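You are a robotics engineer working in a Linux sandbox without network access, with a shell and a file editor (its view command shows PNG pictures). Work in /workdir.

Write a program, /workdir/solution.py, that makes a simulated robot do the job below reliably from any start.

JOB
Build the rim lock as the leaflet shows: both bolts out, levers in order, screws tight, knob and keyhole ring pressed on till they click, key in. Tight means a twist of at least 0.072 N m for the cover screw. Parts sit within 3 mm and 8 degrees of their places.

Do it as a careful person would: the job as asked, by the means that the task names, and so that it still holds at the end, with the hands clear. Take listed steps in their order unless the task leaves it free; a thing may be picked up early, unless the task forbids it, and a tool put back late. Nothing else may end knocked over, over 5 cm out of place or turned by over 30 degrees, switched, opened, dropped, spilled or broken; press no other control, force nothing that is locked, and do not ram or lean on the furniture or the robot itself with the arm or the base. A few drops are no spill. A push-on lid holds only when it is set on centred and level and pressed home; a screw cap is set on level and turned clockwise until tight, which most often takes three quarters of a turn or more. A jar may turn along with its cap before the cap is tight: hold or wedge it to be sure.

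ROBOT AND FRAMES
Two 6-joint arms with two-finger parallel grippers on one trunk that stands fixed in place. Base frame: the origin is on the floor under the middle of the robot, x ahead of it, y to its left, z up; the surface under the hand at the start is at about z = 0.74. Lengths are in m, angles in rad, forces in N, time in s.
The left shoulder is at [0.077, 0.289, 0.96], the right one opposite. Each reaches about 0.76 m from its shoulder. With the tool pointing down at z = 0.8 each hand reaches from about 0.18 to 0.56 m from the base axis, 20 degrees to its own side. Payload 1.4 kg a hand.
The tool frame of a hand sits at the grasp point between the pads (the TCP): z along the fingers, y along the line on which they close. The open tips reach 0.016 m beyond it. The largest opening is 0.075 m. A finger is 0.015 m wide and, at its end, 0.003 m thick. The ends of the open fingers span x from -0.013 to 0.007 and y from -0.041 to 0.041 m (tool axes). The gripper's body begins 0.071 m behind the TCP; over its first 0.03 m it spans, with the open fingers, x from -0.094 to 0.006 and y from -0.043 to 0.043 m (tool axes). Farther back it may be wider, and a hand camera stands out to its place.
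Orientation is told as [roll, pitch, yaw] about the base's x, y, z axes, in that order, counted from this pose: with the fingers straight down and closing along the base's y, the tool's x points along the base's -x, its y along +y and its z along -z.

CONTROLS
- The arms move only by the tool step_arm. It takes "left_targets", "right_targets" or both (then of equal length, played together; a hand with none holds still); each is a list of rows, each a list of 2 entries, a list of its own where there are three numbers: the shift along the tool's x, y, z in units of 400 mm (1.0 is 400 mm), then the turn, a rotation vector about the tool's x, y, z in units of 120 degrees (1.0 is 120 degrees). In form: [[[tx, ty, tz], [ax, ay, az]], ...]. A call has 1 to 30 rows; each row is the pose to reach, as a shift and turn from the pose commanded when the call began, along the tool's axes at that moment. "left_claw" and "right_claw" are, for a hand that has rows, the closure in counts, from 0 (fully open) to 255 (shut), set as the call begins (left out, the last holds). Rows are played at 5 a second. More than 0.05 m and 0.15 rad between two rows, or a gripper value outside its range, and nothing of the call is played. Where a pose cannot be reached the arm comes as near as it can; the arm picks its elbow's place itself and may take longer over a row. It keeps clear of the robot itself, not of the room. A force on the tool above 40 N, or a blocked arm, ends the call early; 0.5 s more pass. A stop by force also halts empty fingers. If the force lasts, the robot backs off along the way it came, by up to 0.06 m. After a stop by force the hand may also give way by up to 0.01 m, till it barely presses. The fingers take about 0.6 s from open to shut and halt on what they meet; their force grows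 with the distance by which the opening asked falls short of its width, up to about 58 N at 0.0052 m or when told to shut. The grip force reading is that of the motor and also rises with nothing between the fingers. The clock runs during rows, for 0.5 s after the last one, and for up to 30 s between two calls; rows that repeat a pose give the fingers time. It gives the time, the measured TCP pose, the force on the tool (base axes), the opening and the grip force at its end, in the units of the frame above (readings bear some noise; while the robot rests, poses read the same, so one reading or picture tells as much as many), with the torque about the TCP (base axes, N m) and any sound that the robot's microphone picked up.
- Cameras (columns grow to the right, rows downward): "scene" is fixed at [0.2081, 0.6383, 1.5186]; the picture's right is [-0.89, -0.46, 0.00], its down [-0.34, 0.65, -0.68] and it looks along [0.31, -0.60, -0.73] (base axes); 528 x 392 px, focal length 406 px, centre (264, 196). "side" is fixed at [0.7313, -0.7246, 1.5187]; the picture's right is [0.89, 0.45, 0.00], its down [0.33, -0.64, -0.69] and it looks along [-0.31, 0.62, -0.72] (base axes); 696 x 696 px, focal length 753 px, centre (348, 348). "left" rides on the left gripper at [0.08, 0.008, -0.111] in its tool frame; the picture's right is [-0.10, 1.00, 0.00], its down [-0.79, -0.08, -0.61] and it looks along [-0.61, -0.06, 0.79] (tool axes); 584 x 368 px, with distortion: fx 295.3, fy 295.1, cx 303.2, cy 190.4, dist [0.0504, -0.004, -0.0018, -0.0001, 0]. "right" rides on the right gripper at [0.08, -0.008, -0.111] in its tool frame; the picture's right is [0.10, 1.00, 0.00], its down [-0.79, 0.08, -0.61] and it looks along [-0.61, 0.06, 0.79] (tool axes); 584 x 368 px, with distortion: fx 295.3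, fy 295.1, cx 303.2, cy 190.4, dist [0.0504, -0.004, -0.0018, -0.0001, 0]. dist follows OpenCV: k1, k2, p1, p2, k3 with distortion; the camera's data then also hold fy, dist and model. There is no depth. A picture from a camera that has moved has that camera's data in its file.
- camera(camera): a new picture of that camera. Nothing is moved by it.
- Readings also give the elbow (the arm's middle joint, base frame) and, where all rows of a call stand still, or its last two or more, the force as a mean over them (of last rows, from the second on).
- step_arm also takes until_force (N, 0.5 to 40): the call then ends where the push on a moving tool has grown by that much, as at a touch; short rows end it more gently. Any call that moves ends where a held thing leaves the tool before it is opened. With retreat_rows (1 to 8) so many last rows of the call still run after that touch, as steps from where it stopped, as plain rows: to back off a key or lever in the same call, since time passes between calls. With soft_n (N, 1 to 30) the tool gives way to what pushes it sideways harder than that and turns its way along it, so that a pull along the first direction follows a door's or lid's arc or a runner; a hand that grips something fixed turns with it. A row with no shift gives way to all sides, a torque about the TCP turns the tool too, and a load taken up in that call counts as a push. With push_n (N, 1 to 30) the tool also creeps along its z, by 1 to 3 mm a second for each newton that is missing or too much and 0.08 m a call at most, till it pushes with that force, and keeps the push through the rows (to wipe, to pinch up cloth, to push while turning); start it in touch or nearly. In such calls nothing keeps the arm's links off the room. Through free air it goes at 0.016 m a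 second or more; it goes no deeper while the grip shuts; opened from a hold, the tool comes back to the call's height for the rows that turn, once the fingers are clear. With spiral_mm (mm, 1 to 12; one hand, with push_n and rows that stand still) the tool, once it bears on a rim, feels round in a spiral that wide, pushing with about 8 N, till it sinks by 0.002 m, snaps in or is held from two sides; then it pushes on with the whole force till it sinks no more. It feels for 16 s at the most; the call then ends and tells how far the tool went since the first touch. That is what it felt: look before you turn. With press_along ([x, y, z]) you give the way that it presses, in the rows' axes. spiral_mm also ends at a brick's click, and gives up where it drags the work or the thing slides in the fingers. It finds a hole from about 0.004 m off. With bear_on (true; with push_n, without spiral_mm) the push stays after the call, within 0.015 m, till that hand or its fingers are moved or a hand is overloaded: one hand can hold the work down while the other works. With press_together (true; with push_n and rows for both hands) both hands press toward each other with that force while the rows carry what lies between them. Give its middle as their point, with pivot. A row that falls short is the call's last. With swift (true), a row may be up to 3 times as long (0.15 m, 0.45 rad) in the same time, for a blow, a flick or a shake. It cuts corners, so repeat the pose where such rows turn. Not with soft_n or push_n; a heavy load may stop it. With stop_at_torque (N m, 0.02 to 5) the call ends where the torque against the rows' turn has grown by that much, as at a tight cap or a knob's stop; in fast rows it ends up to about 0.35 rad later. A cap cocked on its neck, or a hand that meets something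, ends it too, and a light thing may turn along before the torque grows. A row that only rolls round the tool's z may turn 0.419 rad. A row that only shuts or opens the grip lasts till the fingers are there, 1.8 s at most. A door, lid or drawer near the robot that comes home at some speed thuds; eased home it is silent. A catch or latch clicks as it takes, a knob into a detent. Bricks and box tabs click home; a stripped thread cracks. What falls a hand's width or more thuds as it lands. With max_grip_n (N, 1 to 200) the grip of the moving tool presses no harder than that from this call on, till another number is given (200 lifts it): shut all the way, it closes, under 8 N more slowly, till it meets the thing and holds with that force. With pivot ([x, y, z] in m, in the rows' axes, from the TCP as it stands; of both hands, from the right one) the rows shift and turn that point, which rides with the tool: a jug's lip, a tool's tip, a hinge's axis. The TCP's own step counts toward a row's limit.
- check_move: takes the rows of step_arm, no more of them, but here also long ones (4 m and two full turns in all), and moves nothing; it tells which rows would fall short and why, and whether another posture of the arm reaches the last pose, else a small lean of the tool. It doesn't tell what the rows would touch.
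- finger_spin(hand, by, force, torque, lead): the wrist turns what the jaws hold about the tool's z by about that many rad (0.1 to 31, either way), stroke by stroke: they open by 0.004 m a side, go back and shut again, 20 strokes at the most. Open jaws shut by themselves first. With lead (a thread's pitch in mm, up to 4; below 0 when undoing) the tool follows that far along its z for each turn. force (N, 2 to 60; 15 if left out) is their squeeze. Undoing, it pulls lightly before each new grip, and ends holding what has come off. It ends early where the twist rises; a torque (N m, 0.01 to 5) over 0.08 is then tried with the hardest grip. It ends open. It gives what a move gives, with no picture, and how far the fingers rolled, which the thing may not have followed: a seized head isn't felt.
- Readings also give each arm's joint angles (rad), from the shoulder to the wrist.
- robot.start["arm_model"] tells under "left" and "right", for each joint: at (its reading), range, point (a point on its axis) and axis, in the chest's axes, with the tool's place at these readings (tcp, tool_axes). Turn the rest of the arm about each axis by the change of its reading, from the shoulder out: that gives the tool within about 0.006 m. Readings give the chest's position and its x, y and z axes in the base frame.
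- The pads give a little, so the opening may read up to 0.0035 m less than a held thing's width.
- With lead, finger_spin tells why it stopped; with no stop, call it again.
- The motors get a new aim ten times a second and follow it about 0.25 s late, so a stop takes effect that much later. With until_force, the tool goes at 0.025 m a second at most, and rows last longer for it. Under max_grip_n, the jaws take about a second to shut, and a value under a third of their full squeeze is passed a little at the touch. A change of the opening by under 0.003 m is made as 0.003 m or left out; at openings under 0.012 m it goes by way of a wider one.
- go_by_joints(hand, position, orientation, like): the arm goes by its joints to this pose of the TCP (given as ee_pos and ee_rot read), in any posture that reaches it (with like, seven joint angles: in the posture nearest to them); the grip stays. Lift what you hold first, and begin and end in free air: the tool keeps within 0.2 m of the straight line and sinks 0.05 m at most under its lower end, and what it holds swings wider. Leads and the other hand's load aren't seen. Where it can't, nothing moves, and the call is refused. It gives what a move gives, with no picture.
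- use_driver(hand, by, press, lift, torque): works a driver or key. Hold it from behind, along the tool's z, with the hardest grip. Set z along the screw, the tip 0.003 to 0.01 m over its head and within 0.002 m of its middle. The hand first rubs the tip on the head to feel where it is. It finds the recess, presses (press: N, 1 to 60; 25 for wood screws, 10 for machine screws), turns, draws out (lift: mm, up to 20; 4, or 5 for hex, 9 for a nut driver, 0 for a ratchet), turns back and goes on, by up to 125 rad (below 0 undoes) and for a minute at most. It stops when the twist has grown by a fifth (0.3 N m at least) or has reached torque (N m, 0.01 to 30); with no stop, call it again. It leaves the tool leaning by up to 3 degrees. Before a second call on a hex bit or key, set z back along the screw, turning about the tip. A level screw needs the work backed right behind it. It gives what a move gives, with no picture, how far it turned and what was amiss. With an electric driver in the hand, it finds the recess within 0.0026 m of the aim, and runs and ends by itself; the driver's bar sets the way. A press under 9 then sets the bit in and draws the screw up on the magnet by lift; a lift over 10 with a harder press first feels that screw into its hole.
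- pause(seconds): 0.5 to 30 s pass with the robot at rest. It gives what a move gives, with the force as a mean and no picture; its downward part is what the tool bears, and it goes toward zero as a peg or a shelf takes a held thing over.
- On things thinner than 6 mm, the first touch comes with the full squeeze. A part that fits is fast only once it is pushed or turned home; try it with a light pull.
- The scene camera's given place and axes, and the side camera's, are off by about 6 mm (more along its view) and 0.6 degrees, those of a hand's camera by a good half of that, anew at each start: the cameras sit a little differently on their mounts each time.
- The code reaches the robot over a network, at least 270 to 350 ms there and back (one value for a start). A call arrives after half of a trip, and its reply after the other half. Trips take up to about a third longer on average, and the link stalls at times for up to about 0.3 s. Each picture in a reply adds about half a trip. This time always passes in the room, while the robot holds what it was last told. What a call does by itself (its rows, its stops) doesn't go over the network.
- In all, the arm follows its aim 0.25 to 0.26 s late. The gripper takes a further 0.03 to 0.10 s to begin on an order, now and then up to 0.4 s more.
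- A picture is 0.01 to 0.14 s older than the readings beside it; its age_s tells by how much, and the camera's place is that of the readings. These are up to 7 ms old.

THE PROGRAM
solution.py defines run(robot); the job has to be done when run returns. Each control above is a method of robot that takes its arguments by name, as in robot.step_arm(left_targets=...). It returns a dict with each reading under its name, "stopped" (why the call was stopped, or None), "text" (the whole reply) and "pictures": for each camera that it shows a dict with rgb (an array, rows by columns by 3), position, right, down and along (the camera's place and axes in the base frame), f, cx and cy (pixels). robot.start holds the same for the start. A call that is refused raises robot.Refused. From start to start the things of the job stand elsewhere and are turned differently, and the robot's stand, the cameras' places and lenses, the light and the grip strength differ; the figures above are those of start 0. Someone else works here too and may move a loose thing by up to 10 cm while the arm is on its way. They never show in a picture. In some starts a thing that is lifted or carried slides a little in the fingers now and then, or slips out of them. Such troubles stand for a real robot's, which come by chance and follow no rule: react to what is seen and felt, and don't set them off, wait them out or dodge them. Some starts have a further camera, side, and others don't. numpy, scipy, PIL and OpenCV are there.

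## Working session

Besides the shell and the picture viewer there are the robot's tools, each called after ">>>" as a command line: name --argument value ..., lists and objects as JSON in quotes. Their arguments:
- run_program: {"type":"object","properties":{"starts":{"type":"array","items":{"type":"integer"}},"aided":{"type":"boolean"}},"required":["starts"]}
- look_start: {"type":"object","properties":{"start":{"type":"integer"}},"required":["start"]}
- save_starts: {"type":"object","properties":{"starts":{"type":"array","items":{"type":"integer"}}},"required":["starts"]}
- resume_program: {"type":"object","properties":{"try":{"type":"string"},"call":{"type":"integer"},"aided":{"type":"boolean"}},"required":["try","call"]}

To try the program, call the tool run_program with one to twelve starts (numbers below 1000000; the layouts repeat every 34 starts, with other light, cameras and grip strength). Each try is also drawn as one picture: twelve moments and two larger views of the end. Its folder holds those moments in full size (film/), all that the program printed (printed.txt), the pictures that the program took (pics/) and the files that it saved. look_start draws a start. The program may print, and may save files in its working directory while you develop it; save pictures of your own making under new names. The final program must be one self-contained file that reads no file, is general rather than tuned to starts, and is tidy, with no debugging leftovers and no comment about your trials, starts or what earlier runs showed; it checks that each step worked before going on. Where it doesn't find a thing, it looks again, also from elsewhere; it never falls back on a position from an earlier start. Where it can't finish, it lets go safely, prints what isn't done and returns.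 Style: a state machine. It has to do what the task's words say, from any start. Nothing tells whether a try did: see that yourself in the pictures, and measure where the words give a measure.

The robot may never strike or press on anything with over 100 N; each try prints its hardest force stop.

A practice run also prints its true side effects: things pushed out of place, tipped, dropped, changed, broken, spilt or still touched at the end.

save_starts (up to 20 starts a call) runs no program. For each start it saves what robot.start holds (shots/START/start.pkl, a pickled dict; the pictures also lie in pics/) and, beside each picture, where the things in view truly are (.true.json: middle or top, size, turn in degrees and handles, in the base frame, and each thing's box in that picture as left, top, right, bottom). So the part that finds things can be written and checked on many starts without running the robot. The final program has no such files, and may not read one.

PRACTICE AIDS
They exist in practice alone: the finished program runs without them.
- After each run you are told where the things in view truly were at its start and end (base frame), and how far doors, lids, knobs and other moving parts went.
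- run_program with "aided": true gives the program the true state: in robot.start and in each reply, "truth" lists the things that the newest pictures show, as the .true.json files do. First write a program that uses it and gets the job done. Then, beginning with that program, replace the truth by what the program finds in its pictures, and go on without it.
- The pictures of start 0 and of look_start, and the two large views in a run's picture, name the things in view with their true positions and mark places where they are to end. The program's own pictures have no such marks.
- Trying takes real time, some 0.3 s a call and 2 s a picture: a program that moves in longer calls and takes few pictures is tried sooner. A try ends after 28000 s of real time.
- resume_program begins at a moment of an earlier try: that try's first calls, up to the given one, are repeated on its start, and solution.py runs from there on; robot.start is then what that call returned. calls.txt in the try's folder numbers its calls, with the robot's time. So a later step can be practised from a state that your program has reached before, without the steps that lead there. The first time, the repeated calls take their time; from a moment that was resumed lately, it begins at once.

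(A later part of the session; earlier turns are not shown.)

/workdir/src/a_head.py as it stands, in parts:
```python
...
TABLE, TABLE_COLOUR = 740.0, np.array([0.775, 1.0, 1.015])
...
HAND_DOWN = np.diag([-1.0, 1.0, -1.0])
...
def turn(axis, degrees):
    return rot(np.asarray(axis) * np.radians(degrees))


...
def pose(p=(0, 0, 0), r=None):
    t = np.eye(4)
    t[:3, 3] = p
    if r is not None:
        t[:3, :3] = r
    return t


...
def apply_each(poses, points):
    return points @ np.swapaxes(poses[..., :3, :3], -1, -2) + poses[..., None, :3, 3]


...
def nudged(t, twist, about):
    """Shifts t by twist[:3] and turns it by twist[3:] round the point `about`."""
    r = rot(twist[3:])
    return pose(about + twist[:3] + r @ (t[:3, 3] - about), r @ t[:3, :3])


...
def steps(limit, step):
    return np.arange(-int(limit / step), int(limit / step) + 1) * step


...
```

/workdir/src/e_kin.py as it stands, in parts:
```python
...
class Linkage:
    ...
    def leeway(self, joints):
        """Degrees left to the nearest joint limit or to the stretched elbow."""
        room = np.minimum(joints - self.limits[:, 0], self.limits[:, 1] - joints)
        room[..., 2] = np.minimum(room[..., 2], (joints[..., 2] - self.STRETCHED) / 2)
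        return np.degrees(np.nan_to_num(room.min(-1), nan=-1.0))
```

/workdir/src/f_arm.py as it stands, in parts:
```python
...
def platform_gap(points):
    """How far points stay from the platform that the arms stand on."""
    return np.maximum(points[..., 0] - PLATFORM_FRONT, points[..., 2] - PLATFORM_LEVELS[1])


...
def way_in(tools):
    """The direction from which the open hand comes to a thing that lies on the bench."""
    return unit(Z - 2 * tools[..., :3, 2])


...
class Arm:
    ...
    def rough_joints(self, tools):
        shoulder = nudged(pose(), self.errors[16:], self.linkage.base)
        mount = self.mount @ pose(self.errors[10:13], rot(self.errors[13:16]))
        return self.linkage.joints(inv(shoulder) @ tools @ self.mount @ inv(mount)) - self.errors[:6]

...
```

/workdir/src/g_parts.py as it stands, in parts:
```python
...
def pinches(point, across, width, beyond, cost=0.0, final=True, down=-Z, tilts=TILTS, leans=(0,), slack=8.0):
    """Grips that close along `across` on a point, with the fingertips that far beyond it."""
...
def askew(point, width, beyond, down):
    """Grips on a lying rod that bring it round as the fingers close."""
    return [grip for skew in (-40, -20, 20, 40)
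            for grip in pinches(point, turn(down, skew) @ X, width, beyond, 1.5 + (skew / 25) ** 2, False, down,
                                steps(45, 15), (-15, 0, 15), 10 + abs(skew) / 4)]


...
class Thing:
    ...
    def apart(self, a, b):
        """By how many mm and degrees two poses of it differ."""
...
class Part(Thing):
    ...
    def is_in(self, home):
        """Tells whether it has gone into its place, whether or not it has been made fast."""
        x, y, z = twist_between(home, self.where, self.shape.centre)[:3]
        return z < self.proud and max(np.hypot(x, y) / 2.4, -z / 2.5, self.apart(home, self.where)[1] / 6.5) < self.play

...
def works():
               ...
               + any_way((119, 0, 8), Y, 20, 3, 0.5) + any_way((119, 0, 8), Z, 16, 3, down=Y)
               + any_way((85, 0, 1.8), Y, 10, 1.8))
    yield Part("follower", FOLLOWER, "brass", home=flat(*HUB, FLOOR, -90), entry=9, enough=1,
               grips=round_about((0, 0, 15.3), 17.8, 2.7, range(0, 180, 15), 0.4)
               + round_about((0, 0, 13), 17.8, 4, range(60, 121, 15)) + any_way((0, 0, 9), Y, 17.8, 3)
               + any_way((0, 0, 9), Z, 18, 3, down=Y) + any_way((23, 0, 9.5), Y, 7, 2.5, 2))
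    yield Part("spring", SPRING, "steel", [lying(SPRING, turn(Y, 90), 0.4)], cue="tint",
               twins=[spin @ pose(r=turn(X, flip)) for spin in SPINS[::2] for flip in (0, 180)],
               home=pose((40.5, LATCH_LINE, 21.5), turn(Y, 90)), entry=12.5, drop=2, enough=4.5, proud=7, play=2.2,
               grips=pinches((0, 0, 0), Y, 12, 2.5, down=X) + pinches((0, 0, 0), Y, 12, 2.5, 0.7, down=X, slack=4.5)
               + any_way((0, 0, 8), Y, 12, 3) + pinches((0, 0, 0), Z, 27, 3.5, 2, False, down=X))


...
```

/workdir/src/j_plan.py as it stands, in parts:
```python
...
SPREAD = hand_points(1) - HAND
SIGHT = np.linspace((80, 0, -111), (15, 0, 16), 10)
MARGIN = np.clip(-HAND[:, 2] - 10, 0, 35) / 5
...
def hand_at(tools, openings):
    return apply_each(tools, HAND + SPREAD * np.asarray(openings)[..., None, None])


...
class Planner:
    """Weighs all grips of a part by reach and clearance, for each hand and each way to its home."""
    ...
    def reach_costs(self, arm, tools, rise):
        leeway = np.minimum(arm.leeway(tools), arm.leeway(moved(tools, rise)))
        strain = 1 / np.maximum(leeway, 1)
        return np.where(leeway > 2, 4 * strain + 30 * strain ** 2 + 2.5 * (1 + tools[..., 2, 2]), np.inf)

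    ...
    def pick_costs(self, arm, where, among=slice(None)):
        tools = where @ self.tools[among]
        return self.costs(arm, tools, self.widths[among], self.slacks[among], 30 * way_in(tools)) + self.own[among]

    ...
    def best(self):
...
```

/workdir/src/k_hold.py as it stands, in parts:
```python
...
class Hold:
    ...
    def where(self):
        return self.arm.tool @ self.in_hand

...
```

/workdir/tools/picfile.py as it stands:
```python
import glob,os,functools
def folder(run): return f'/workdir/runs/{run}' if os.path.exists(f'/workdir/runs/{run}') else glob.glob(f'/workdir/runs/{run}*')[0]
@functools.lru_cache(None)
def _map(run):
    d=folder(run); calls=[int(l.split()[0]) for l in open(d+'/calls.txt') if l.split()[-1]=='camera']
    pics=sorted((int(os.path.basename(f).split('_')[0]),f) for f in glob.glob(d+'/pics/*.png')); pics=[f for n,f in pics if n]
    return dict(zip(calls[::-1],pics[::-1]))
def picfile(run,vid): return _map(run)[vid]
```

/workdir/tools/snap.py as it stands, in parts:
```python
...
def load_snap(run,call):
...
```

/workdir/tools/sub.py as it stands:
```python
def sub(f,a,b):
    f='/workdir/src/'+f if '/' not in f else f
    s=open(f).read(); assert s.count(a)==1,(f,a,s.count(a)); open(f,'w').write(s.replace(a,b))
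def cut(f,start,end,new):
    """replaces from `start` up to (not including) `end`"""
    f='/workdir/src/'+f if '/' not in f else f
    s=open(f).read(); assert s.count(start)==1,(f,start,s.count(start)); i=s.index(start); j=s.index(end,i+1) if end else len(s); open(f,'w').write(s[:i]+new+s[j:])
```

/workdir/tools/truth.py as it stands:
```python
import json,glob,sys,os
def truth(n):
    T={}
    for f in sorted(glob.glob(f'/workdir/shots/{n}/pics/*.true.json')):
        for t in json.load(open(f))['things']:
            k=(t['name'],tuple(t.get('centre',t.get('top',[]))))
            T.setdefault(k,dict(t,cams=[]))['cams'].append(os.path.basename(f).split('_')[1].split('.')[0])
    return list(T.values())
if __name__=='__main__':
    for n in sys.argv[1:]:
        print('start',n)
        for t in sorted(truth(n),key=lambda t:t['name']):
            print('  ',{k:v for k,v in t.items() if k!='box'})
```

```bash
cd /workdir && export OMP_NUM_THREADS=1 && python3 - <<'E'
import sys; sys.path.insert(0,'tools')
from sub import *
G='src/g_parts.py'
sub(G,'''        return z < self.proud and max(np.hypot(x, y) / 2.4, -z / 2.5, self.apart(home, self.where)[1] / 6.5) < self.play''',
'''        return max(np.hypot(x, y) / 2.4, -z / 2.5, z - self.proud + 1, self.apart(home, self.where)[1] / 6.5) < self.play''')
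sub(G,'enough=4.5, proud=7, play=2.2,','enough=4.5, proud=5.7, play=2.2,')
E
cat tools/snap.py tools/plans.py; grep -n "PLATFORM\|FINGER =" -A0 src/c_shapes.py; sed -n '/^FINGER =/,/^$/p' src/c_shapes.py; awk '$1>=486 && $1<=503' runs/051_start1052/log.txt | cut -c1-200; ls pics shots | head -30
```

```text
from layouts import *
def load_snap(run,call):
    d=pickle.load(open(f'/workdir/runs/{run}/snap/{call}.pkl','rb')); r=R(); r.start=d['start']; job=Job(r); b=job.bench
    for a,v in zip(b.arms,d['arms']): vars(a).update(v)
    for t in b.things: vars(t).update(d["things"].get(t.name,{}))
    if d['clutter'] is True: d['clutter']=__import__('oldclutter').upgrade(pickle.load(open(f'/workdir/runs/{run}/clutter.pkl','rb')))
    if d['clutter']: b.clutter=Clutter.__new__(Clutter); vars(b.clutter).update({'edge':(130,0),**d['clutter']})
    for a in b.arms:
        if b.clutter: a.ground=b
    job.d=d; return job
def why(B,p):
    P=Planner(B,p)
    for arm in B.arms:
        T=p.where@P.tools; rise=30*way_in(T); ok=np.isfinite(P.own); n0=ok.sum(); l0=arm.leeway(T); l1=arm.leeway(moved(T,rise))
        ok0=ok&(l0>2); ok&=np.isfinite(P.reach_costs(arm,T,rise)); pts=hand_at(T,P.widths+P.slacks)
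        ok2=ok&((pts[...,2]-MARGIN).min(1)>TABLE-.5); ok3=ok2&(B.clutter.leaflet_gap(pts)>MARGIN).all(1)&(platform_gap(pts)>25).all(1); c=P.pick_costs(arm,p.where)
        print(' ',p.name,p.middle.round(),arm.side,'own',n0,'reach',ok0.sum(),ok.sum(),'table',ok2.sum(),'leaflet',ok3.sum(),'free',np.isfinite(c).sum(),'home',np.isfinite(P.home[arm]).sum(),'best leeway %.1f'%np.where(np.isfinite(P.own),l0,-9).max())
import sys; sys.path.insert(0,'/workdir/tools')
from snap import *
for n in map(int,sys.argv[1:]):
    B=layout(n); out=[]; t0=time.time()
    for p in B.parts:
        if p.where is not None:
            try:
                pl=Planner(B,p).best()
                if not np.isfinite(pl.cost): raise Setback()
                kind='D%s'%pl.drag[:2].round() if pl.drag is not None else 'H' if pl.taker else 'R' if pl.stop is not None else ''
                out.append('%s:%s%s%.0f'%(p.name[:3],pl.arm.side[0],kind,pl.cost))
            except Setback as e: out.append(p.name[:3]+':XXX'); why(B,p)
        p.where=B.case.where@p.home
    print(n,' '.join(out),'%.0fs'%(time.time()-t0),flush=True)
9:PLATFORM_FRONT, PLATFORM_LEVELS = 170, (770, 858)    # the slab that the arms stand on overhangs the table
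--
12:FINGER = np.array([(16, -5.2, 5.7, 0, 2.7), (-11.4, -29.6, 6.1, 0, 7.3), (-50, -63.5, 6.8, 3, 22.8),
FINGER = np.array([(16, -5.2, 5.7, 0, 2.7), (-11.4, -29.6, 6.1, 0, 7.3), (-50, -63.5, 6.8, 3, 22.8),
                   (-65, -63.5, 8, 3, 24)])

 486 1282.8     travel right 2.5 s [-0.4 0.8 -1.8][-0.3 -0.3 0.1]
 489 1287.8     travel right 3.6 s [-0.1 0.7 -1.0][-0.5 -0.1 0.3]
 491 1289.1    CONVINCING spring score 0.47 agreement 1.00
 491 1289.1    fits 0.47 0.45 0.46 0.44 0.48 0.47 0.47 0.47 0.47 0.47 0.47 0.47 0.45 views [488, 491] -> True [('0.72', '[179.5 29.9 747.2]', [0.82, 0.57, 0.09])]
 491 1289.1 == choose spring (real 1979 s, cpu 203 s, 320 MB)
 491 1289.1    plan left cost 21.8 width 0.0 at [179.5 29.9 746.0] tilt 47° drag [77.9 45.0 0.0]
 491 1289.1 == drag spring (real 1982 s, cpu 206 s, 320 MB)
 493 1304.6     travel right 15.5 s [0.4 0.1 0.4][0.3 0.0 0.3]
 494 1306.4     opening left 0.0 -> 0.0 tool went [-0.9 -0.7 0.2]
 496 1315.0     travel left 8.6 s [0.2 0.2 0.7][0.3 -0.1 0.1]
 498 1316.3    track v[498] SPRING score 0.82 moved [-1.2 -1.3 0.1][-0.0 -0.0 -0.0]
 502 1325.6 == find spring (real 2003 s, cpu 206 s, 320 MB)
 502 1325.6    EXAMINE [256.2 73.6 746.1]
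 503 1328.0     opening left 75.0 -> 74.9 tool went [-6.2 2.3 7.6]
pics:

shots:
0
1
10
11
12
13
14
15
16
17
18
19
2
20
21
22
23
24
25
26
27
28
29
3
30
31
32
```

```bash
cd /workdir && export OMP_NUM_THREADS=1 && python3 tools/truth.py 32 | grep -i spring; cat > /tmp/t.py <<'E'
import sys; sys.path.insert(0,'/workdir/tools')
from snap import *
job=load_snap('051_start1052',491); B=job.bench; p=B.named['spring']; print(p.where.round(2))
def report():
    P=Planner(B,p)
    for arm in B.arms:
        T=p.where@P.tools; rise=30*way_in(T); r=np.isfinite(P.reach_costs(arm,T,rise)); pts=hand_at(T,P.widths+P.slacks)
        tb=r&((hand_at(T,P.widths)[...,2]-MARGIN).min(1)>TABLE-.6); sp=(platform_gap(pts)-2*MARGIN).min(1); si=platform_gap(apply_each(T,SIGHT)).min(1)
        print(arm.side,len(T),'reach',r.sum(),'table',tb.sum(),'best spare',np.sort(sp[tb])[-4:].round(1),'with sight',np.sort(sp[tb&(si>0)])[-4:].round(1),'finite',np.isfinite(P.pick_costs(arm,p.where)).sum())
    pl=P.best(); print('plan',pl.cost,pl.arm and pl.arm.side,pl.drag,pl.stop is not None and pl.stop[:3,3].round(), pl.arm and (p.where@pl.grip.tool).round(2))
report()
p.grips=p.grips+[g for g in askew((0,0,0),12,3,X) ]
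def askew2(point,across,width,beyond,down): return [g for skew in (-40,-20,20,40) for g in pinches(point,turn(down,skew)@across,width,beyond,1.5+(skew/25)**2,False,down,steps(45,15),(-15,0,15),10+abs(skew)/4)]
p.grips=[g for g in p.grips if g.slack<10]+askew2((0,0,0),Y,12,3,X)
report()
E
timeout 300 python3 /tmp/t.py
```

```text
[[  0.07  -0.12   0.99 179.49]
 [  0.5   -0.86  -0.14  29.89]
 [  0.87   0.5    0.   746.  ]
 [  0.     0.     0.     1.  ]]
right 6168 reach 1171 table 432 best spare [4.5 4.5 5.1 5.1] with sight [-33.9 -33.9 -33.9 -33.9] finite 0
left 6168 reach 1101 table 394 best spare [4.5 4.5 5.1 5.1] with sight [-48.7 -48.7 -48.4 -48.4] finite 0
plan 21.803377518232942 left [77.94 45.    0.  ] False [[ -0.03   0.75  -0.66 188.15]
 [  0.92  -0.24  -0.31  32.43]
 [ -0.39  -0.61  -0.69 764.11]
 [  0.     0.     0.     1.  ]]
right 10200 reach 1953 table 800 best spare [4.5 4.5 5.1 5.1] with sight [-16.  -16.  -14.1 -14.1] finite 0
left 10200 reach 1883 table 750 best spare [4.5 4.5 5.1 5.1] with sight [-26.9 -26.9 -14.1 -14.1] finite 0
plan 21.803377518232942 left [77.94 45.    0.  ] False [[ -0.03   0.75  -0.66 188.15]
 [  0.92  -0.24  -0.31  32.43]
 [ -0.39  -0.61  -0.69 764.11]
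 [  0.     0.     0.     1.  ]]
```

```bash
cd /workdir && export OMP_NUM_THREADS=1 && cat src/e_kin.py | sed -n 1,65p; cat > /tmp/t.py <<'E'
import sys; sys.path.insert(0,'/workdir/tools')
from snap import *
job=load_snap('051_start1052',491); B=job.bench; p=B.named['spring']
for yaw in (-40,-8,25):
  for tilt in (0,15,22.5,30,35):
    r=turn(Z,yaw)@turn(Y,tilt)@HAND_DOWN; T=pose(np.array([186,29,742.5])-r@(-2,0,16),r)[None]; pts=hand_at(T,[20])
    print(yaw,tilt,'z',r[:,2].round(2),'leeway',[a.leeway(T).round(0)[0] for a in B.arms],'spare %.0f'%(platform_gap(pts)-2*MARGIN).min(),'sight',platform_gap(apply_each(T,SIGHT)).round()[0,[0,2,5,8,9]],'table %.1f'%((pts[...,2]-MARGIN).min()-TABLE),np.degrees(B.arms[0].rough_joints(T)).round(),np.degrees(B.arms[1].rough_joints(T)).round())
E
timeout 300 python3 /tmp/t.py
```

```text
# ---------------------------------------------------------------- arm geometry

def spun(axis, angles):
    """Poses that turn about the x, y or z axis (0, 1 or 2) by an array of angles."""
    i, j = (axis + 1) % 3, (axis + 2) % 3
    t = np.tile(np.eye(4), (*np.shape(angles), 1, 1))
    t[..., i, i] = t[..., j, j] = np.cos(angles)
    t[..., j, i] = np.sin(angles)
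    t[..., i, j] = -t[..., j, i]
    return t


class Linkage:
    """Kinematics of one arm. At zero the upper arm stands, the forearm is level and the hand hangs."""
    AXES = (2, 1, 1, 1, 0, 2)
    STRETCHED = 0.2 - np.pi / 2

    def __init__(self, model, chest):
        moving = [0, 1, 3, 4, 5, 6]
        at, limits, axes, points = (np.array(model[k])[moving] for k in ("at", "range", "axis", "point"))
        points = (points + chest) * 1000
        tool = pose((np.array(model["tcp"]) + chest) * 1000, Rotation.from_matrix(model["tool_axes"]).as_matrix().T)
        wrist = points[4] + axes[4] * ((points[5] - points[4]) @ axes[4])
        self.base = np.r_[points[0, :2], points[1, 2]]
        self.lengths = np.linalg.norm(np.diff([self.base, *points[1:4], wrist], axis=0), axis=1)
        self.wrist = apply(inv(tool), wrist)
        offset, upper, fore, drop = self.lengths
        self.links = [pose(self.base), pose(X * offset), pose(Z * upper), pose(X * fore), pose(-Z * drop), pose()]
        self.flange = inv(pose(self.wrist, HAND_DOWN))
        start = self.joints(tool)
        signs = np.sign([frame[:3, k] @ axis for frame, k, axis in zip(self.frames(start), self.AXES, axes)])
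        self.limits = np.sort(start[:, None] + signs[:, None] * (limits - at[:, None]))

    def frames(self, joints):
        """The pose of each link, and last that of the tool."""
        frames = [np.eye(4)]
        for link, axis, angle in zip(self.links, self.AXES, np.moveaxis(joints, -1, 0)):
            frames.append(frames[-1] @ link @ spun(axis, angle))
        return frames[1:] + [frames[-1] @ self.flange]

    def tool(self, joints):
        return self.frames(joints)[-1]

    def joints(self, tool):
        """Joint angles for tool poses; NaN where the arm is too short."""
        offset, upper, fore, drop = self.lengths
        x, y, z = np.moveaxis(tool[..., :3, :3] @ self.wrist + tool[..., :3, 3] - self.base, -1, 0)
        yaw = np.arctan2(y, x)
        m = spun(2, -yaw)[..., :3, :3] @ tool[..., :3, :3] @ HAND_DOWN
        pitch = np.arctan2(m[..., 0, 2], m[..., 2, 2])
        out, up = np.hypot(x, y) - offset + drop * np.sin(pitch), z + drop * np.cos(pitch)
        span = np.hypot(out, up)
        with np.errstate(invalid="ignore"):
            shoulder = np.arctan2(out, up) - np.arccos((upper ** 2 + span ** 2 - fore ** 2) / (2 * upper * span))
            elbow = np.arcsin((upper ** 2 + fore ** 2 - span ** 2) / (2 * upper * fore))
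            side = -np.arcsin(m[..., 1, 2])
        return np.stack([yaw, shoulder, elbow, pitch - shoulder - elbow, side,
                         np.arctan2(m[..., 1, 0], m[..., 1, 1])], -1)

    def leeway(self, joints):
        """Degrees left to the nearest joint limit or to the stretched elbow."""
        room = np.minimum(joints - self.limits[:, 0], self.limits[:, 1] - joints)
        room[..., 2] = np.minimum(room[..., 2], (joints[..., 2] - self.STRETCHED) / 2)
        return np.degrees(np.nan_to_num(room.min(-1), nan=-1.0))
-40 0 z [ 0.  0. -1.] leeway [np.float64(20.0), np.float64(46.0)] spare -37 sight [ 12. -17. -19.  -3.   3.] table 2.5 [[ 64.  34.  11. -48.   2. -98.]] [[-61.  34.  13. -44.   1.  22.]]
-40 15 z [-0.2   0.17 -0.97] leeway [np.float64(27.0), np.float64(36.0)] spare -23 sight [28. -3. -7.  1.  3.] table 1.7 [[ 57.  35.  14. -54.  17. -91.]] [[-58.  46.  -5. -24.  -4.  19.]]
-40 22.5 z [-0.29  0.25 -0.92] leeway [np.float64(31.0), np.float64(26.0)] spare -16 sight [33.  2.  0.  3.  4.] table 1.3 [[ 53.  38.  15. -55.  24. -87.]] [[-57.  53. -15. -15.  -6.  17.]]
-40 30 z [-0.38  0.32 -0.87] leeway [np.float64(34.0), np.float64(16.0)] spare -9 sight [35.  9.  7.  5.  5.] table 0.9 [[ 50.  41.  14. -57.  32. -84.]] [[-57.  61. -26.  -4.  -8.  15.]]
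-40 35 z [-0.44  0.37 -0.82] leeway [np.float64(37.0), np.float64(9.0)] spare -5 sight [36. 17. 12.  7.  5.] table 0.7 [[ 48.  43.  13. -57.  37. -81.]] [[-56.  66. -33.   3.  -9.  14.]]
-8 0 z [ 0.  0. -1.] leeway [np.float64(42.0), np.float64(47.0)] spare -16 sight [ 12. -17. -29.  -8.  -1.] table 2.5 [[ 64.  37.   5. -44.   2. -66.]] [[-58.  32.  16. -46.   1.  51.]]
-8 15 z [-0.26  0.04 -0.97] leeway [np.float64(38.0), np.float64(41.0)] spare -3 sight [ 28.  -3. -13.  -4.  -0.] table 1.7 [[ 58.  44.  -3. -37.  15. -59.]] [[-52.  41.   4. -32. -10.  44.]]
-8 22.5 z [-0.38  0.05 -0.92] leeway [np.float64(36.0), np.float64(37.0)] spare 6 sight [33.  2. -5. -1.  0.] table 1.3 [[ 55.  49.  -8. -32.  22. -55.]] [[-50.  47.  -3. -25. -14.  41.]]
-8 30 z [-0.5   0.07 -0.87] leeway [np.float64(33.0), np.float64(29.0)] spare 8 sight [35.  7.  5.  2.  1.] table 0.9 [[ 53.  54. -13. -27.  27. -51.]] [[-48.  53. -10. -17. -18.  37.]]
-8 35 z [-0.57  0.08 -0.82] leeway [np.float64(31.0), np.float64(23.0)] spare 8 sight [36. 17. 11.  4.  2.] table 0.7 [[ 52.  58. -17. -22.  31. -48.]] [[-47.  58. -16. -12. -21.  34.]]
25 0 z [ 0.  0. -1.] leeway [np.float64(39.0), np.float64(36.0)] spare -28 sight [ 12. -17. -26.  -6.   1.] table 2.5 [[ 66.  40.  -1. -42.   2. -35.]] [[-56.  28.  22. -48.   1.  82.]]
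25 15 z [-0.23 -0.11 -0.97] leeway [np.float64(30.0), np.float64(45.0)] spare -11 sight [ 28.  -3. -11.  -2.   1.] table 1.7 [[ 62.  52. -19. -24.  11. -30.]] [[-48.  34.  19. -46. -14.  73.]]
25 22.5 z [-0.35 -0.16 -0.92] leeway [np.float64(25.0), np.float64(47.0)] spare -3 sight [33.  2. -3.  1.  2.] table 1.3 [[ 61.  59. -28. -14.  14. -27.]] [[-44.  38.  16. -43. -20.  69.]]
25 30 z [-0.45 -0.21 -0.87] leeway [np.float64(16.0), np.float64(45.0)] spare 5 sight [35.  8.  6.  3.  3.] table 0.9 [[ 60.  67. -40.  -4.  18. -24.]] [[-41.  42.  12. -39. -27.  64.]]
25 35 z [-0.52 -0.24 -0.82] leeway [np.float64(8.0), np.float64(44.0)] spare 5 sight [36. 17. 11.  5.  3.] table 0.7 [[ 59.  73. -48.   4.  20. -22.]] [[-39.  46.   9. -36. -31.  61.]]
```

```bash
cd /workdir && export OMP_NUM_THREADS=1 && sed -i 's/SIGHT = np.linspace((80, 0, -111), (15, 0, 16), 10)/SIGHT = np.linspace((80, 0, -111), (5, 0, 16), 10)/' src/j_plan.py && cat > /tmp/t.py <<'E'
import sys; sys.path.insert(0,'/workdir/tools')
from snap import *
job=load_snap('051_start1052',491); B=job.bench; p=B.named['spring']; W=p.where
def report():
    P=Planner(B,p); out=[]
    for dx in (-6,-3,0,3):
        for yaw in (-15,0,15,40):
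            p.where=nudged(W,np.r_[dx,0,0,0,0,np.radians(yaw)],W[:3,3]); out.append('%.0f'%min(P.pick_costs(a,p.where).min() for a in B.arms))
        out.append('|')
    print(*out); p.where=W
    pl=P.best(); print('plan',pl.cost,pl.arm and pl.arm.side,pl.drag,pl.stop is not None and pl.stop[:3,3].round(), pl.arm and (p.where@pl.grip.tool).round(2))
report()
p.grips=p.grips+pinches((0,0,10.5),Y,12,3,2,False,X,(-35,-30,-25))+pinches((0,0,10.5),Y,12,3,2,False,X,(35,30,25))
report()
E
timeout 300 python3 /tmp/t.py
```

```text
inf inf inf inf | inf inf inf inf | inf inf inf inf | inf inf inf inf |
plan 21.803377518232942 left [77.94 45.    0.  ] False [[ -0.03   0.75  -0.66 188.15]
 [  0.92  -0.24  -0.31  32.43]
 [ -0.39  -0.61  -0.69 764.11]
 [  0.     0.     0.     1.  ]]
inf inf inf inf | inf inf inf inf | inf inf inf inf | inf inf inf inf |
plan 21.803377518232942 left [77.94 45.    0.  ] False [[ -0.03   0.75  -0.66 188.15]
 [  0.92  -0.24  -0.31  32.43]
 [ -0.39  -0.61  -0.69 764.11]
 [  0.     0.     0.     1.  ]]
```

```bash
cd /workdir && nproc && ls && wc -l src/*.py && ls runs | tail -5 && cat tools/mk.py
```

```text
2
bak
dev
pics
runs
shots
solution.py
src
start0
tools
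    98 src/a_head.py
   288 src/b_shape.py
    88 src/c_shapes.py
   148 src/d_view.py
    80 src/d_wfit.py
   196 src/e_find.py
    65 src/e_kin.py
   374 src/f_arm.py
   232 src/g_parts.py
    84 src/h_calib.py
   231 src/i_bench.py
   272 src/j_plan.py
   153 src/k_hold.py
   243 src/k_hunt.py
    70 src/k_screw.py
   282 src/l_job.py
  2904 total
051_start1048
051_start1049
051_start1050
051_start1052
052_start1048
#!/usr/bin/env python3
"""mk.py [--resume RUN CALL] [--stop EXPR] [--state NAME] [--extra FILE] [--final]: builds solution.py"""
import argparse,glob,pickle,zlib,base64,cv2,os
from picfile import picfile
p=argparse.ArgumentParser(); p.add_argument('--resume',nargs=2); p.add_argument('--stop',default='False'); p.add_argument('--state'); p.add_argument('--extra'); p.add_argument('--final',action='store_true'); a=p.parse_args()
s=''.join(open(f).read() for f in sorted(glob.glob('/workdir/src/*.py')))
if not a.final:
    s=s.replace('\ndef run(robot):','\ndef final_run(robot):')+open('/workdir/dev/wrap.py').read(); blob=None
    if a.resume:
        run=a.resume[0]; d=pickle.load(open('/workdir/runs/%s/snap/%s.pkl'%tuple(a.resume),'rb'))
        if d['clutter'] is True: d['clutter']=__import__('oldclutter').upgrade(pickle.load(open(f'/workdir/runs/{run}/clutter.pkl','rb')))
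        for recs in d.get('refs',{}).values():
            for r in recs:
                r['origin']=r['origin'] or run
                r['jpg']=cv2.imencode('.jpg',cv2.imread(picfile(r['origin'],r['vid']))[:,:,::-1].copy(),[cv2.IMWRITE_JPEG_QUALITY,95,cv2.IMWRITE_JPEG_SAMPLING_FACTOR,cv2.IMWRITE_JPEG_SAMPLING_FACTOR_444])[1]
        blob=base64.b85encode(zlib.compress(pickle.dumps(d)))
    s+='RESUME = %r\nSTART_STATE = %r\nSTOP = lambda job, state: %s\n'%(blob,a.state,a.stop)
    if a.extra: s+=open(a.extra).read()
compile(s,'solution.py','exec'); open('/workdir/solution.py','w').write(s); print(len(s))
```

```bash
cd /workdir && cat src/k_hunt.py
```

```text
# ---------------------------------------------------------------- looking for a part that has gone astray

def novelty(view, before):
    """From 0 to 1, how much each pixel differs from an earlier picture from the same place, shadows aside."""
    now = view.tints(0.9)
    then = sample(before.tints(0.9), before.project(view.ground(TABLE + 20)))
    then += np.median((now - then)[::4, ::4], axis=(0, 1))
    low, high = (spread(then, np.ones((3, 3), np.uint8)) for spread in (cv2.erode, cv2.dilate))
    change = np.maximum(np.maximum(now - high, (low - now) * np.float32([0.25, 1, 1])), 0)
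    return ramp(np.linalg.norm(change / (0.2, 0.06, 0.06), axis=2), 0.4, 1.1)


def jostled(poses, centre, spread, rng):
    """The poses, each shifted and turned at random about a point of the thing."""
    twists = rng.normal(size=(len(poses), 6)) * spread * (rng.random((len(poses), 6)) < 0.6)
    result = poses.copy()
    result[:, :3, :3] = rot(twists[:, 3:]) @ poses[:, :3, :3]
    result[:, :3, 3] += twists[:, :3] + (poses - result)[:, :3, :3] @ centre
    return result


class Hunt:
    """Looks for a part that may lie anywhere and anyhow, by its colour and by what has changed on the bench."""
    POINTS = 300

    def __init__(self, bench, part, leniency=1.0):
        self.bench, self.part, self.leniency = bench, part, leniency
        self.revisited, self.tried, self.finds = {}, [], []
        self.last = apply(part.last_seen, part.shape.centre)

    # ---- pictures

    def add(self, view, before=None):
        """Works out, from -1 to 1, how much each pixel of a picture speaks for the part."""
        bench, part = self.bench, self.part
        view.materials = materials(view)
        table, free, own = (view.materials[name] for name in ("table", "free", part.colour))
        table *= (1 - own * (part.colour == "green")) * ~silhouette(view, bench.others(part), 0)    # steel may mirror the table
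        unlike = [thing for thing in bench.things if part.colour in ("red", "green", "blue") or (
            thing is not bench.case and part.colour in ("brass", "yellow") and thing.colour in ("dark", "steel"))]
        known = silhouette(view, bench.others(part), 2) | (bench.clutter.gap(view.ground(TABLE + 3)) < 3)
        pro, con = np.where(known, own * ~silhouette(view, bench.others(part, *unlike), 2), 1 - table), table
        if before and before.scene[part] is not None:
            stale = [(thing.shape, then) for thing, then in before.scene.items()
                     if then is not None and (thing is part or not np.array_equal(then, thing.where))]
            stale += [(thing.shape, thing.where) for thing, then in before.scene.items()
                      if thing.where is not None and thing is not part and not np.array_equal(then, thing.where)]
            fresh, changed = ~silhouette(view, stale, 3), novelty(view, before)
            pro = np.where(fresh, changed * (1 - table), pro)
            con = np.maximum(con, fresh * (1 - 0.7 * own))
        view.signs = (free * (pro - (1 - pro) * con)).astype(np.float32)
        view.materials["sought"] = (1 + view.signs) / 2
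        return view

    def revisit(self, before):
        if before not in self.revisited:
            view = self.bench.look_from(before.arm, before.arm.true_pose(before.reading))
            self.revisited[before] = self.add(self.bench.register(view) if before in self.bench.lock_views else view, before)
        return self.revisited[before]

    # ---- poses

    def agreement(self, views, where):
        """From -1 to 1, how much the pixels that a pose covers speak for the part."""
        points, others = apply(where, (self.part.mark or self.part.shape).some(self.POINTS)), self.bench.others(self.part)
        signs = [sign for view in views for sign in sample(view.signs, view.project(points))[view.sees(points + Z, others)]]
        return sum(signs) / (len(signs) + 10)

    def room(self, points):
        return np.minimum(gaps(points, self.bench.others(self.part)), points[..., 2] - TABLE)

    def likelihood(self, views, poses):
        """How well each pose covers the signs of the part, and rests on something without sinking into it."""
        shape = self.part.shape
        points = apply_each(poses, shape.some(self.POINTS))
        cell, covered = 1.3 * np.sqrt(shape.area / self.POINTS), 0.0
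        for view in views:
            uv = view.project(points)
            size = cell * view.focal[0] / np.linalg.norm(points[0, 0] - view.eye)
            cells = (uv // size).astype(int) % 32 @ (32, 1) + 1024 * np.arange(len(poses))[:, None]
            covered += (sample(view.signs, uv) / np.bincount(cells.ravel())[cells]).sum(1)
        room = self.room(points[:, :100] + Z)
        return covered * cell ** 2 / (shape.area / 4 * len(views)) - 2 * (room < 0).mean(1) - 0.03 * room.min(1).clip(2)

    def rough_poses(self, views, spot):
        """A few unlike poses near a spot that suit the signs, by random search."""
        part, shape, rng = self.part, self.part.shape, np.random.default_rng(0)
        square = np.tile(Rotation.create_group("O").as_matrix(), (100, 1, 1))
        turns = np.concatenate([Rotation.random(1200, random_state=0).as_matrix(),
                                spun(2, rng.uniform(0, 2 * np.pi, len(square)))[:, :3, :3] @ square])
        poses = np.array([lying(shape, r, TABLE) for r in turns])
        poses[:, :2, 3] += spot[:2] + rng.normal(size=(len(poses), 2)) * (4 + shape.radius / 5)
        poses[:, 2, 3] += rng.uniform(-0.3, 1, len(poses)).clip(0) * min(self.bench.roof(spot[None])[0] - TABLE, 45)
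        scores = np.concatenate([self.likelihood(views, some) for some in np.array_split(poses, 4)])
        for count, scale in zip(np.geomspace(120, 24, 22).astype(int), np.geomspace(1, 0.1, 22)):
            best = np.argsort(-scores)[:count]
            tries = jostled(np.repeat(poses[best], 9, 0), shape.centre, scale * sigmas(6 + shape.radius / 6, 25), rng)
            tries[::9] = poses[best]
            results = self.likelihood(views, tries).reshape(count, 9)
            poses, scores = tries[results.argmax(1) + 9 * np.arange(count)], results.max(1)
        unlike = []
        for where in poses[np.argsort(-scores)]:
            if all(np.dot(part.apart(where, other), (3, 1)) > 14 for other in unlike):
                unlike.append(where)
        middle = pose(shape.centre)
        flips = [unlike[0] @ middle @ pose(r=turn(axis, 180)) @ inv(middle) for axis in (X, Y, Z)]
        return unlike[:6] + flips

    def settled(self, views, where):
        """Slides a pose along the line of sight till it rests on something, since pictures tell distances poorly."""
        points, slides = apply(where, self.part.shape.skin), steps(10, 0.5)
        sight = unit(sum(unit(view.eye - points.mean(0)) for view in views))
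        room = self.room(points + slides[:, None, None] * sight).min(1)
        return shifted(where, sight * slides[np.argmin(np.abs(room - 0.3).clip(0.6) + np.abs(slides) / 4)])

    def polished(self, views, where):
        """Score and mean pose of the fits to each picture by itself, since each camera may be a little off."""
        centre = self.part.shape.centre
        matches = [self.bench.match([view], self.part, where) for view in views]
        fits = [match.refine(where, pose(apply(where, centre)), sigmas((1.5, 1.5, 0.5), 1.5)) for match in matches]
        twist = np.mean([twist_between(where, fit, centre) for fit in fits], axis=0)
        return np.mean([match.score(fit) for match, fit in zip(matches, fits)]), nudged(where, twist, apply(where, centre))

    def fit(self, views, guess):
        match, frame = self.bench.match(views, self.part, guess), pose(apply(guess, self.part.shape.centre), guess[:3, :3])
        swing = steps(1, 1) * min(8.0, 200 / self.part.shape.radius)
        found = match.search(guess, frame, *[steps(3, 1.5)] * 3, swing, swing, swing)
        found = match.refine(match.refine(found, frame, sigmas(2, 4)), frame, sigmas(2, 4), (1, 0.7, 0.7))
        resting, floating = self.polished(views, self.settled(views, found)), self.polished(views, found)
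        return resting if resting[0] > 0.85 * floating[0] else floating

    def convincing(self, score, agreement):
        least = self.part.least_score
        return score > self.leniency * least and score + 0.4 * agreement > np.sqrt(self.leniency) * (least + 0.13)

    def is_decoy(self, score, where):
        """An empty hole looks a little like the screw that belongs in it."""
        seats = [self.bench.case.where @ part.home for part in self.bench.parts if part.finish == "screw"]
        return self.part.finish == "screw" and score < 0.43 and min(self.part.apart(where, seat)[0] for seat in seats) < 8

    def examine(self, spot):
        """Takes a close look at a spot, and tells whether the part is there beyond doubt."""
        bench, part = self.bench, self.part
        self.tried.append(spot)
        close = [self.add(bench.register(view) if bench.over_lock(spot, 70) else view) for view in bench.look_twice(spot)]
        if not close:
            return False
        if bench.over_lock(spot, 40):
            close += map(self.revisit, bench.lock_views)
        views = list(dict.fromkeys(close + best_views(list(self.revisited.values()), part.shape, pose(spot), [], 2)))
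        home, guesses = bench.case.where @ part.home, self.rough_poses(views, spot)
        guesses += [home] if bench.over_lock(spot, 0) else [part.nearest_rest(guess) for guess in guesses[:1] + guesses[-3:]]
        guesses += [where for where in (part.last_seen, *[where for _, where in bench.sightings(part, close)])
                    if np.linalg.norm(apply(where, part.shape.centre) - spot) < 35]
        fits = [self.fit(close, guess) for guess in guesses]
        fits = [(0 if self.is_decoy(score, where) else score, where) for score, where in fits]
        merits = ([score + 0.06 * (part.rests_at(where, 3) or part.apart(where, home)[0] < 3) for score, where in fits]
                  + 0.2 * self.likelihood(views, np.array([where for _, where in fits])))
        return self.note(views, *fits[merits.argmax()])

    def note(self, views, score, where):
        """Keeps a fit that may be the part, and tells whether it is beyond doubt.

        It is worth less in mid-air, in clutter, within another thing, and where nothing has changed or finds came to nothing.
        """
        bench, part = self.bench, self.part
        middle, skin = apply(where, part.shape.centre), apply(where, part.shape.skin)
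        letdowns = sum(np.linalg.norm(middle - other) < 30 for other in part.found_at)
        unmoved = not letdowns and np.linalg.norm(middle - self.last) < 8 and part.rests_at(part.last_seen, 2)
        agreement = 1.0 if unmoved else self.agreement(views, where)
        change = self.agreement([view for view in self.revisited.values() if view in views], where)
        worth = (score + 0.1 * min(agreement, 0.4) + (0.2 if unmoved else 0.25 * min(change, 0)) - 0.04 * min(letdowns, 3)
                 - 0.015 * max(self.room(skin).min() - 4, 0) - 0.12 * (bench.clutter.gap(skin) < 3).mean()
                 - 0.4 * sunk_share(part.shape, where, bench.others(part)))
        if min(score, worth) < 0.8 * self.leniency * part.least_score or not bench.off_leaflet(middle):
            return False
        self.finds.append((worth, where))
        return self.convincing(score, agreement) and worth > (1.8 if part.colour == "steel" else 1) * part.least_score + 0.02

    # ---- searches

    def suspects(self):
        """The spots at which the pictures show signs of the part, the likeliest first."""
        bench, shape, chart = self.bench, self.part.shape, Chart(self.revisited.values(), TABLE + 12, [], "sought")
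        size = (3 + shape.radius / 2.5) / Chart.CELL
        shares = cv2.GaussianBlur(chart.looks[0].clip(0), (0, 0), size) * 2 * np.pi * (size * Chart.CELL) ** 2 / (shape.area / 6)
        shares *= bench.off_leaflet(chart.cells) & (platform_gap(chart.cells) > -5) & (bench.clutter.inward(chart.cells) > -3)
        peaks = (shares == ndimage.maximum_filter(shares, int(3 * size))) & (shares > 0.15)
        spots = chart.cells[peaks]
        ranks = np.abs(np.log(shares[peaks])) + np.linalg.norm((spots - self.last)[:, :2], axis=1) / 150
        return spots[np.argsort(ranks + (bench.leaflet_gap(spots) < 25))]

    def look_into(self, spots, count):
        fresh = (spot for spot in spots if all(np.linalg.norm((spot - other)[:2]) > 15 for other in self.tried))
        return any(map(self.examine, itertools.islice(fresh, count)))

    def search(self, befores, count):
        """Takes some pictures again, and by turns examines signs of the part, its last place and shapes like it."""
        for before in befores:
            self.revisit(before)
        beneath = np.r_[self.last[:2], min(self.last[2], self.bench.roof(self.last[None])[0])]
        sightings = self.bench.sightings(self.part, list(self.revisited.values()))
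        kinds = self.suspects(), [beneath], [apply(where, self.part.shape.centre) for _, where in sightings[:2]]
        ranked = sorted(itertools.chain(*map(enumerate, kinds)), key=lambda pair: pair[0])
        return self.look_into([spot for _, spot in ranked], count)

    def search_anew(self):
        self.revisited, self.tried = {view: self.add(view) for view in self.bench.look_round()}, []
        return self.search([], 6)

    def find(self):
        """Looks where the part was last and near there, then all over the bench, and then once more from other places.

        It stops at a find that is beyond doubt, and tells whether there was one.
        """
        bench, part = self.bench, self.part
        part.where = None
        near = best_views(bench.bench_views, COVER, flat(*self.last[:2], TABLE), [], 2)
        return (part.colour == "steel" and part.rests_at(part.last_seen, 2) and self.look_into([self.last], 1)
                or self.search(bench.lock_views + near[:1] if bench.over_lock(self.last, 90) else near, 4)
                or self.search(bench.lock_views + bench.bench_views, 4) or self.search_anew())

    def settle(self):
        """Takes the best find for the part."""
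        bench, part = self.bench, self.part
        if not self.finds:
            raise Setback(f"the {part.name} was not found")
        _, where = max(self.finds, key=lambda find: find[0])
        skin = apply(where, part.shape.skin)
        alone = gaps(skin, bench.others(part)).min() > 4 and bench.clutter.gap(skin).min() > 2
        part.lay(where, 6 if alone else 2.5)
        part.found_at.append(part.middle)

    def at_home(self):
        """Looks at the lock from two sides, and tells whether the part is in its place."""
        bench, part = self.bench, self.part
        views, home = [self.revisit(before) for before in bench.lock_views], bench.case.where @ part.home
        slips = steps(6, 1), steps(6, 1), steps(3, 3), [0], [0], steps(9, 3)
        score, part.where = track(bench.match(views, part, home), home, pose(apply(home, part.shape.centre)),
                                  sigmas((1, 1, 1), (1.5, 1.5, 2)), slips)
        return self.convincing(score, self.agreement(views, part.where)) and part.is_in(home)
```

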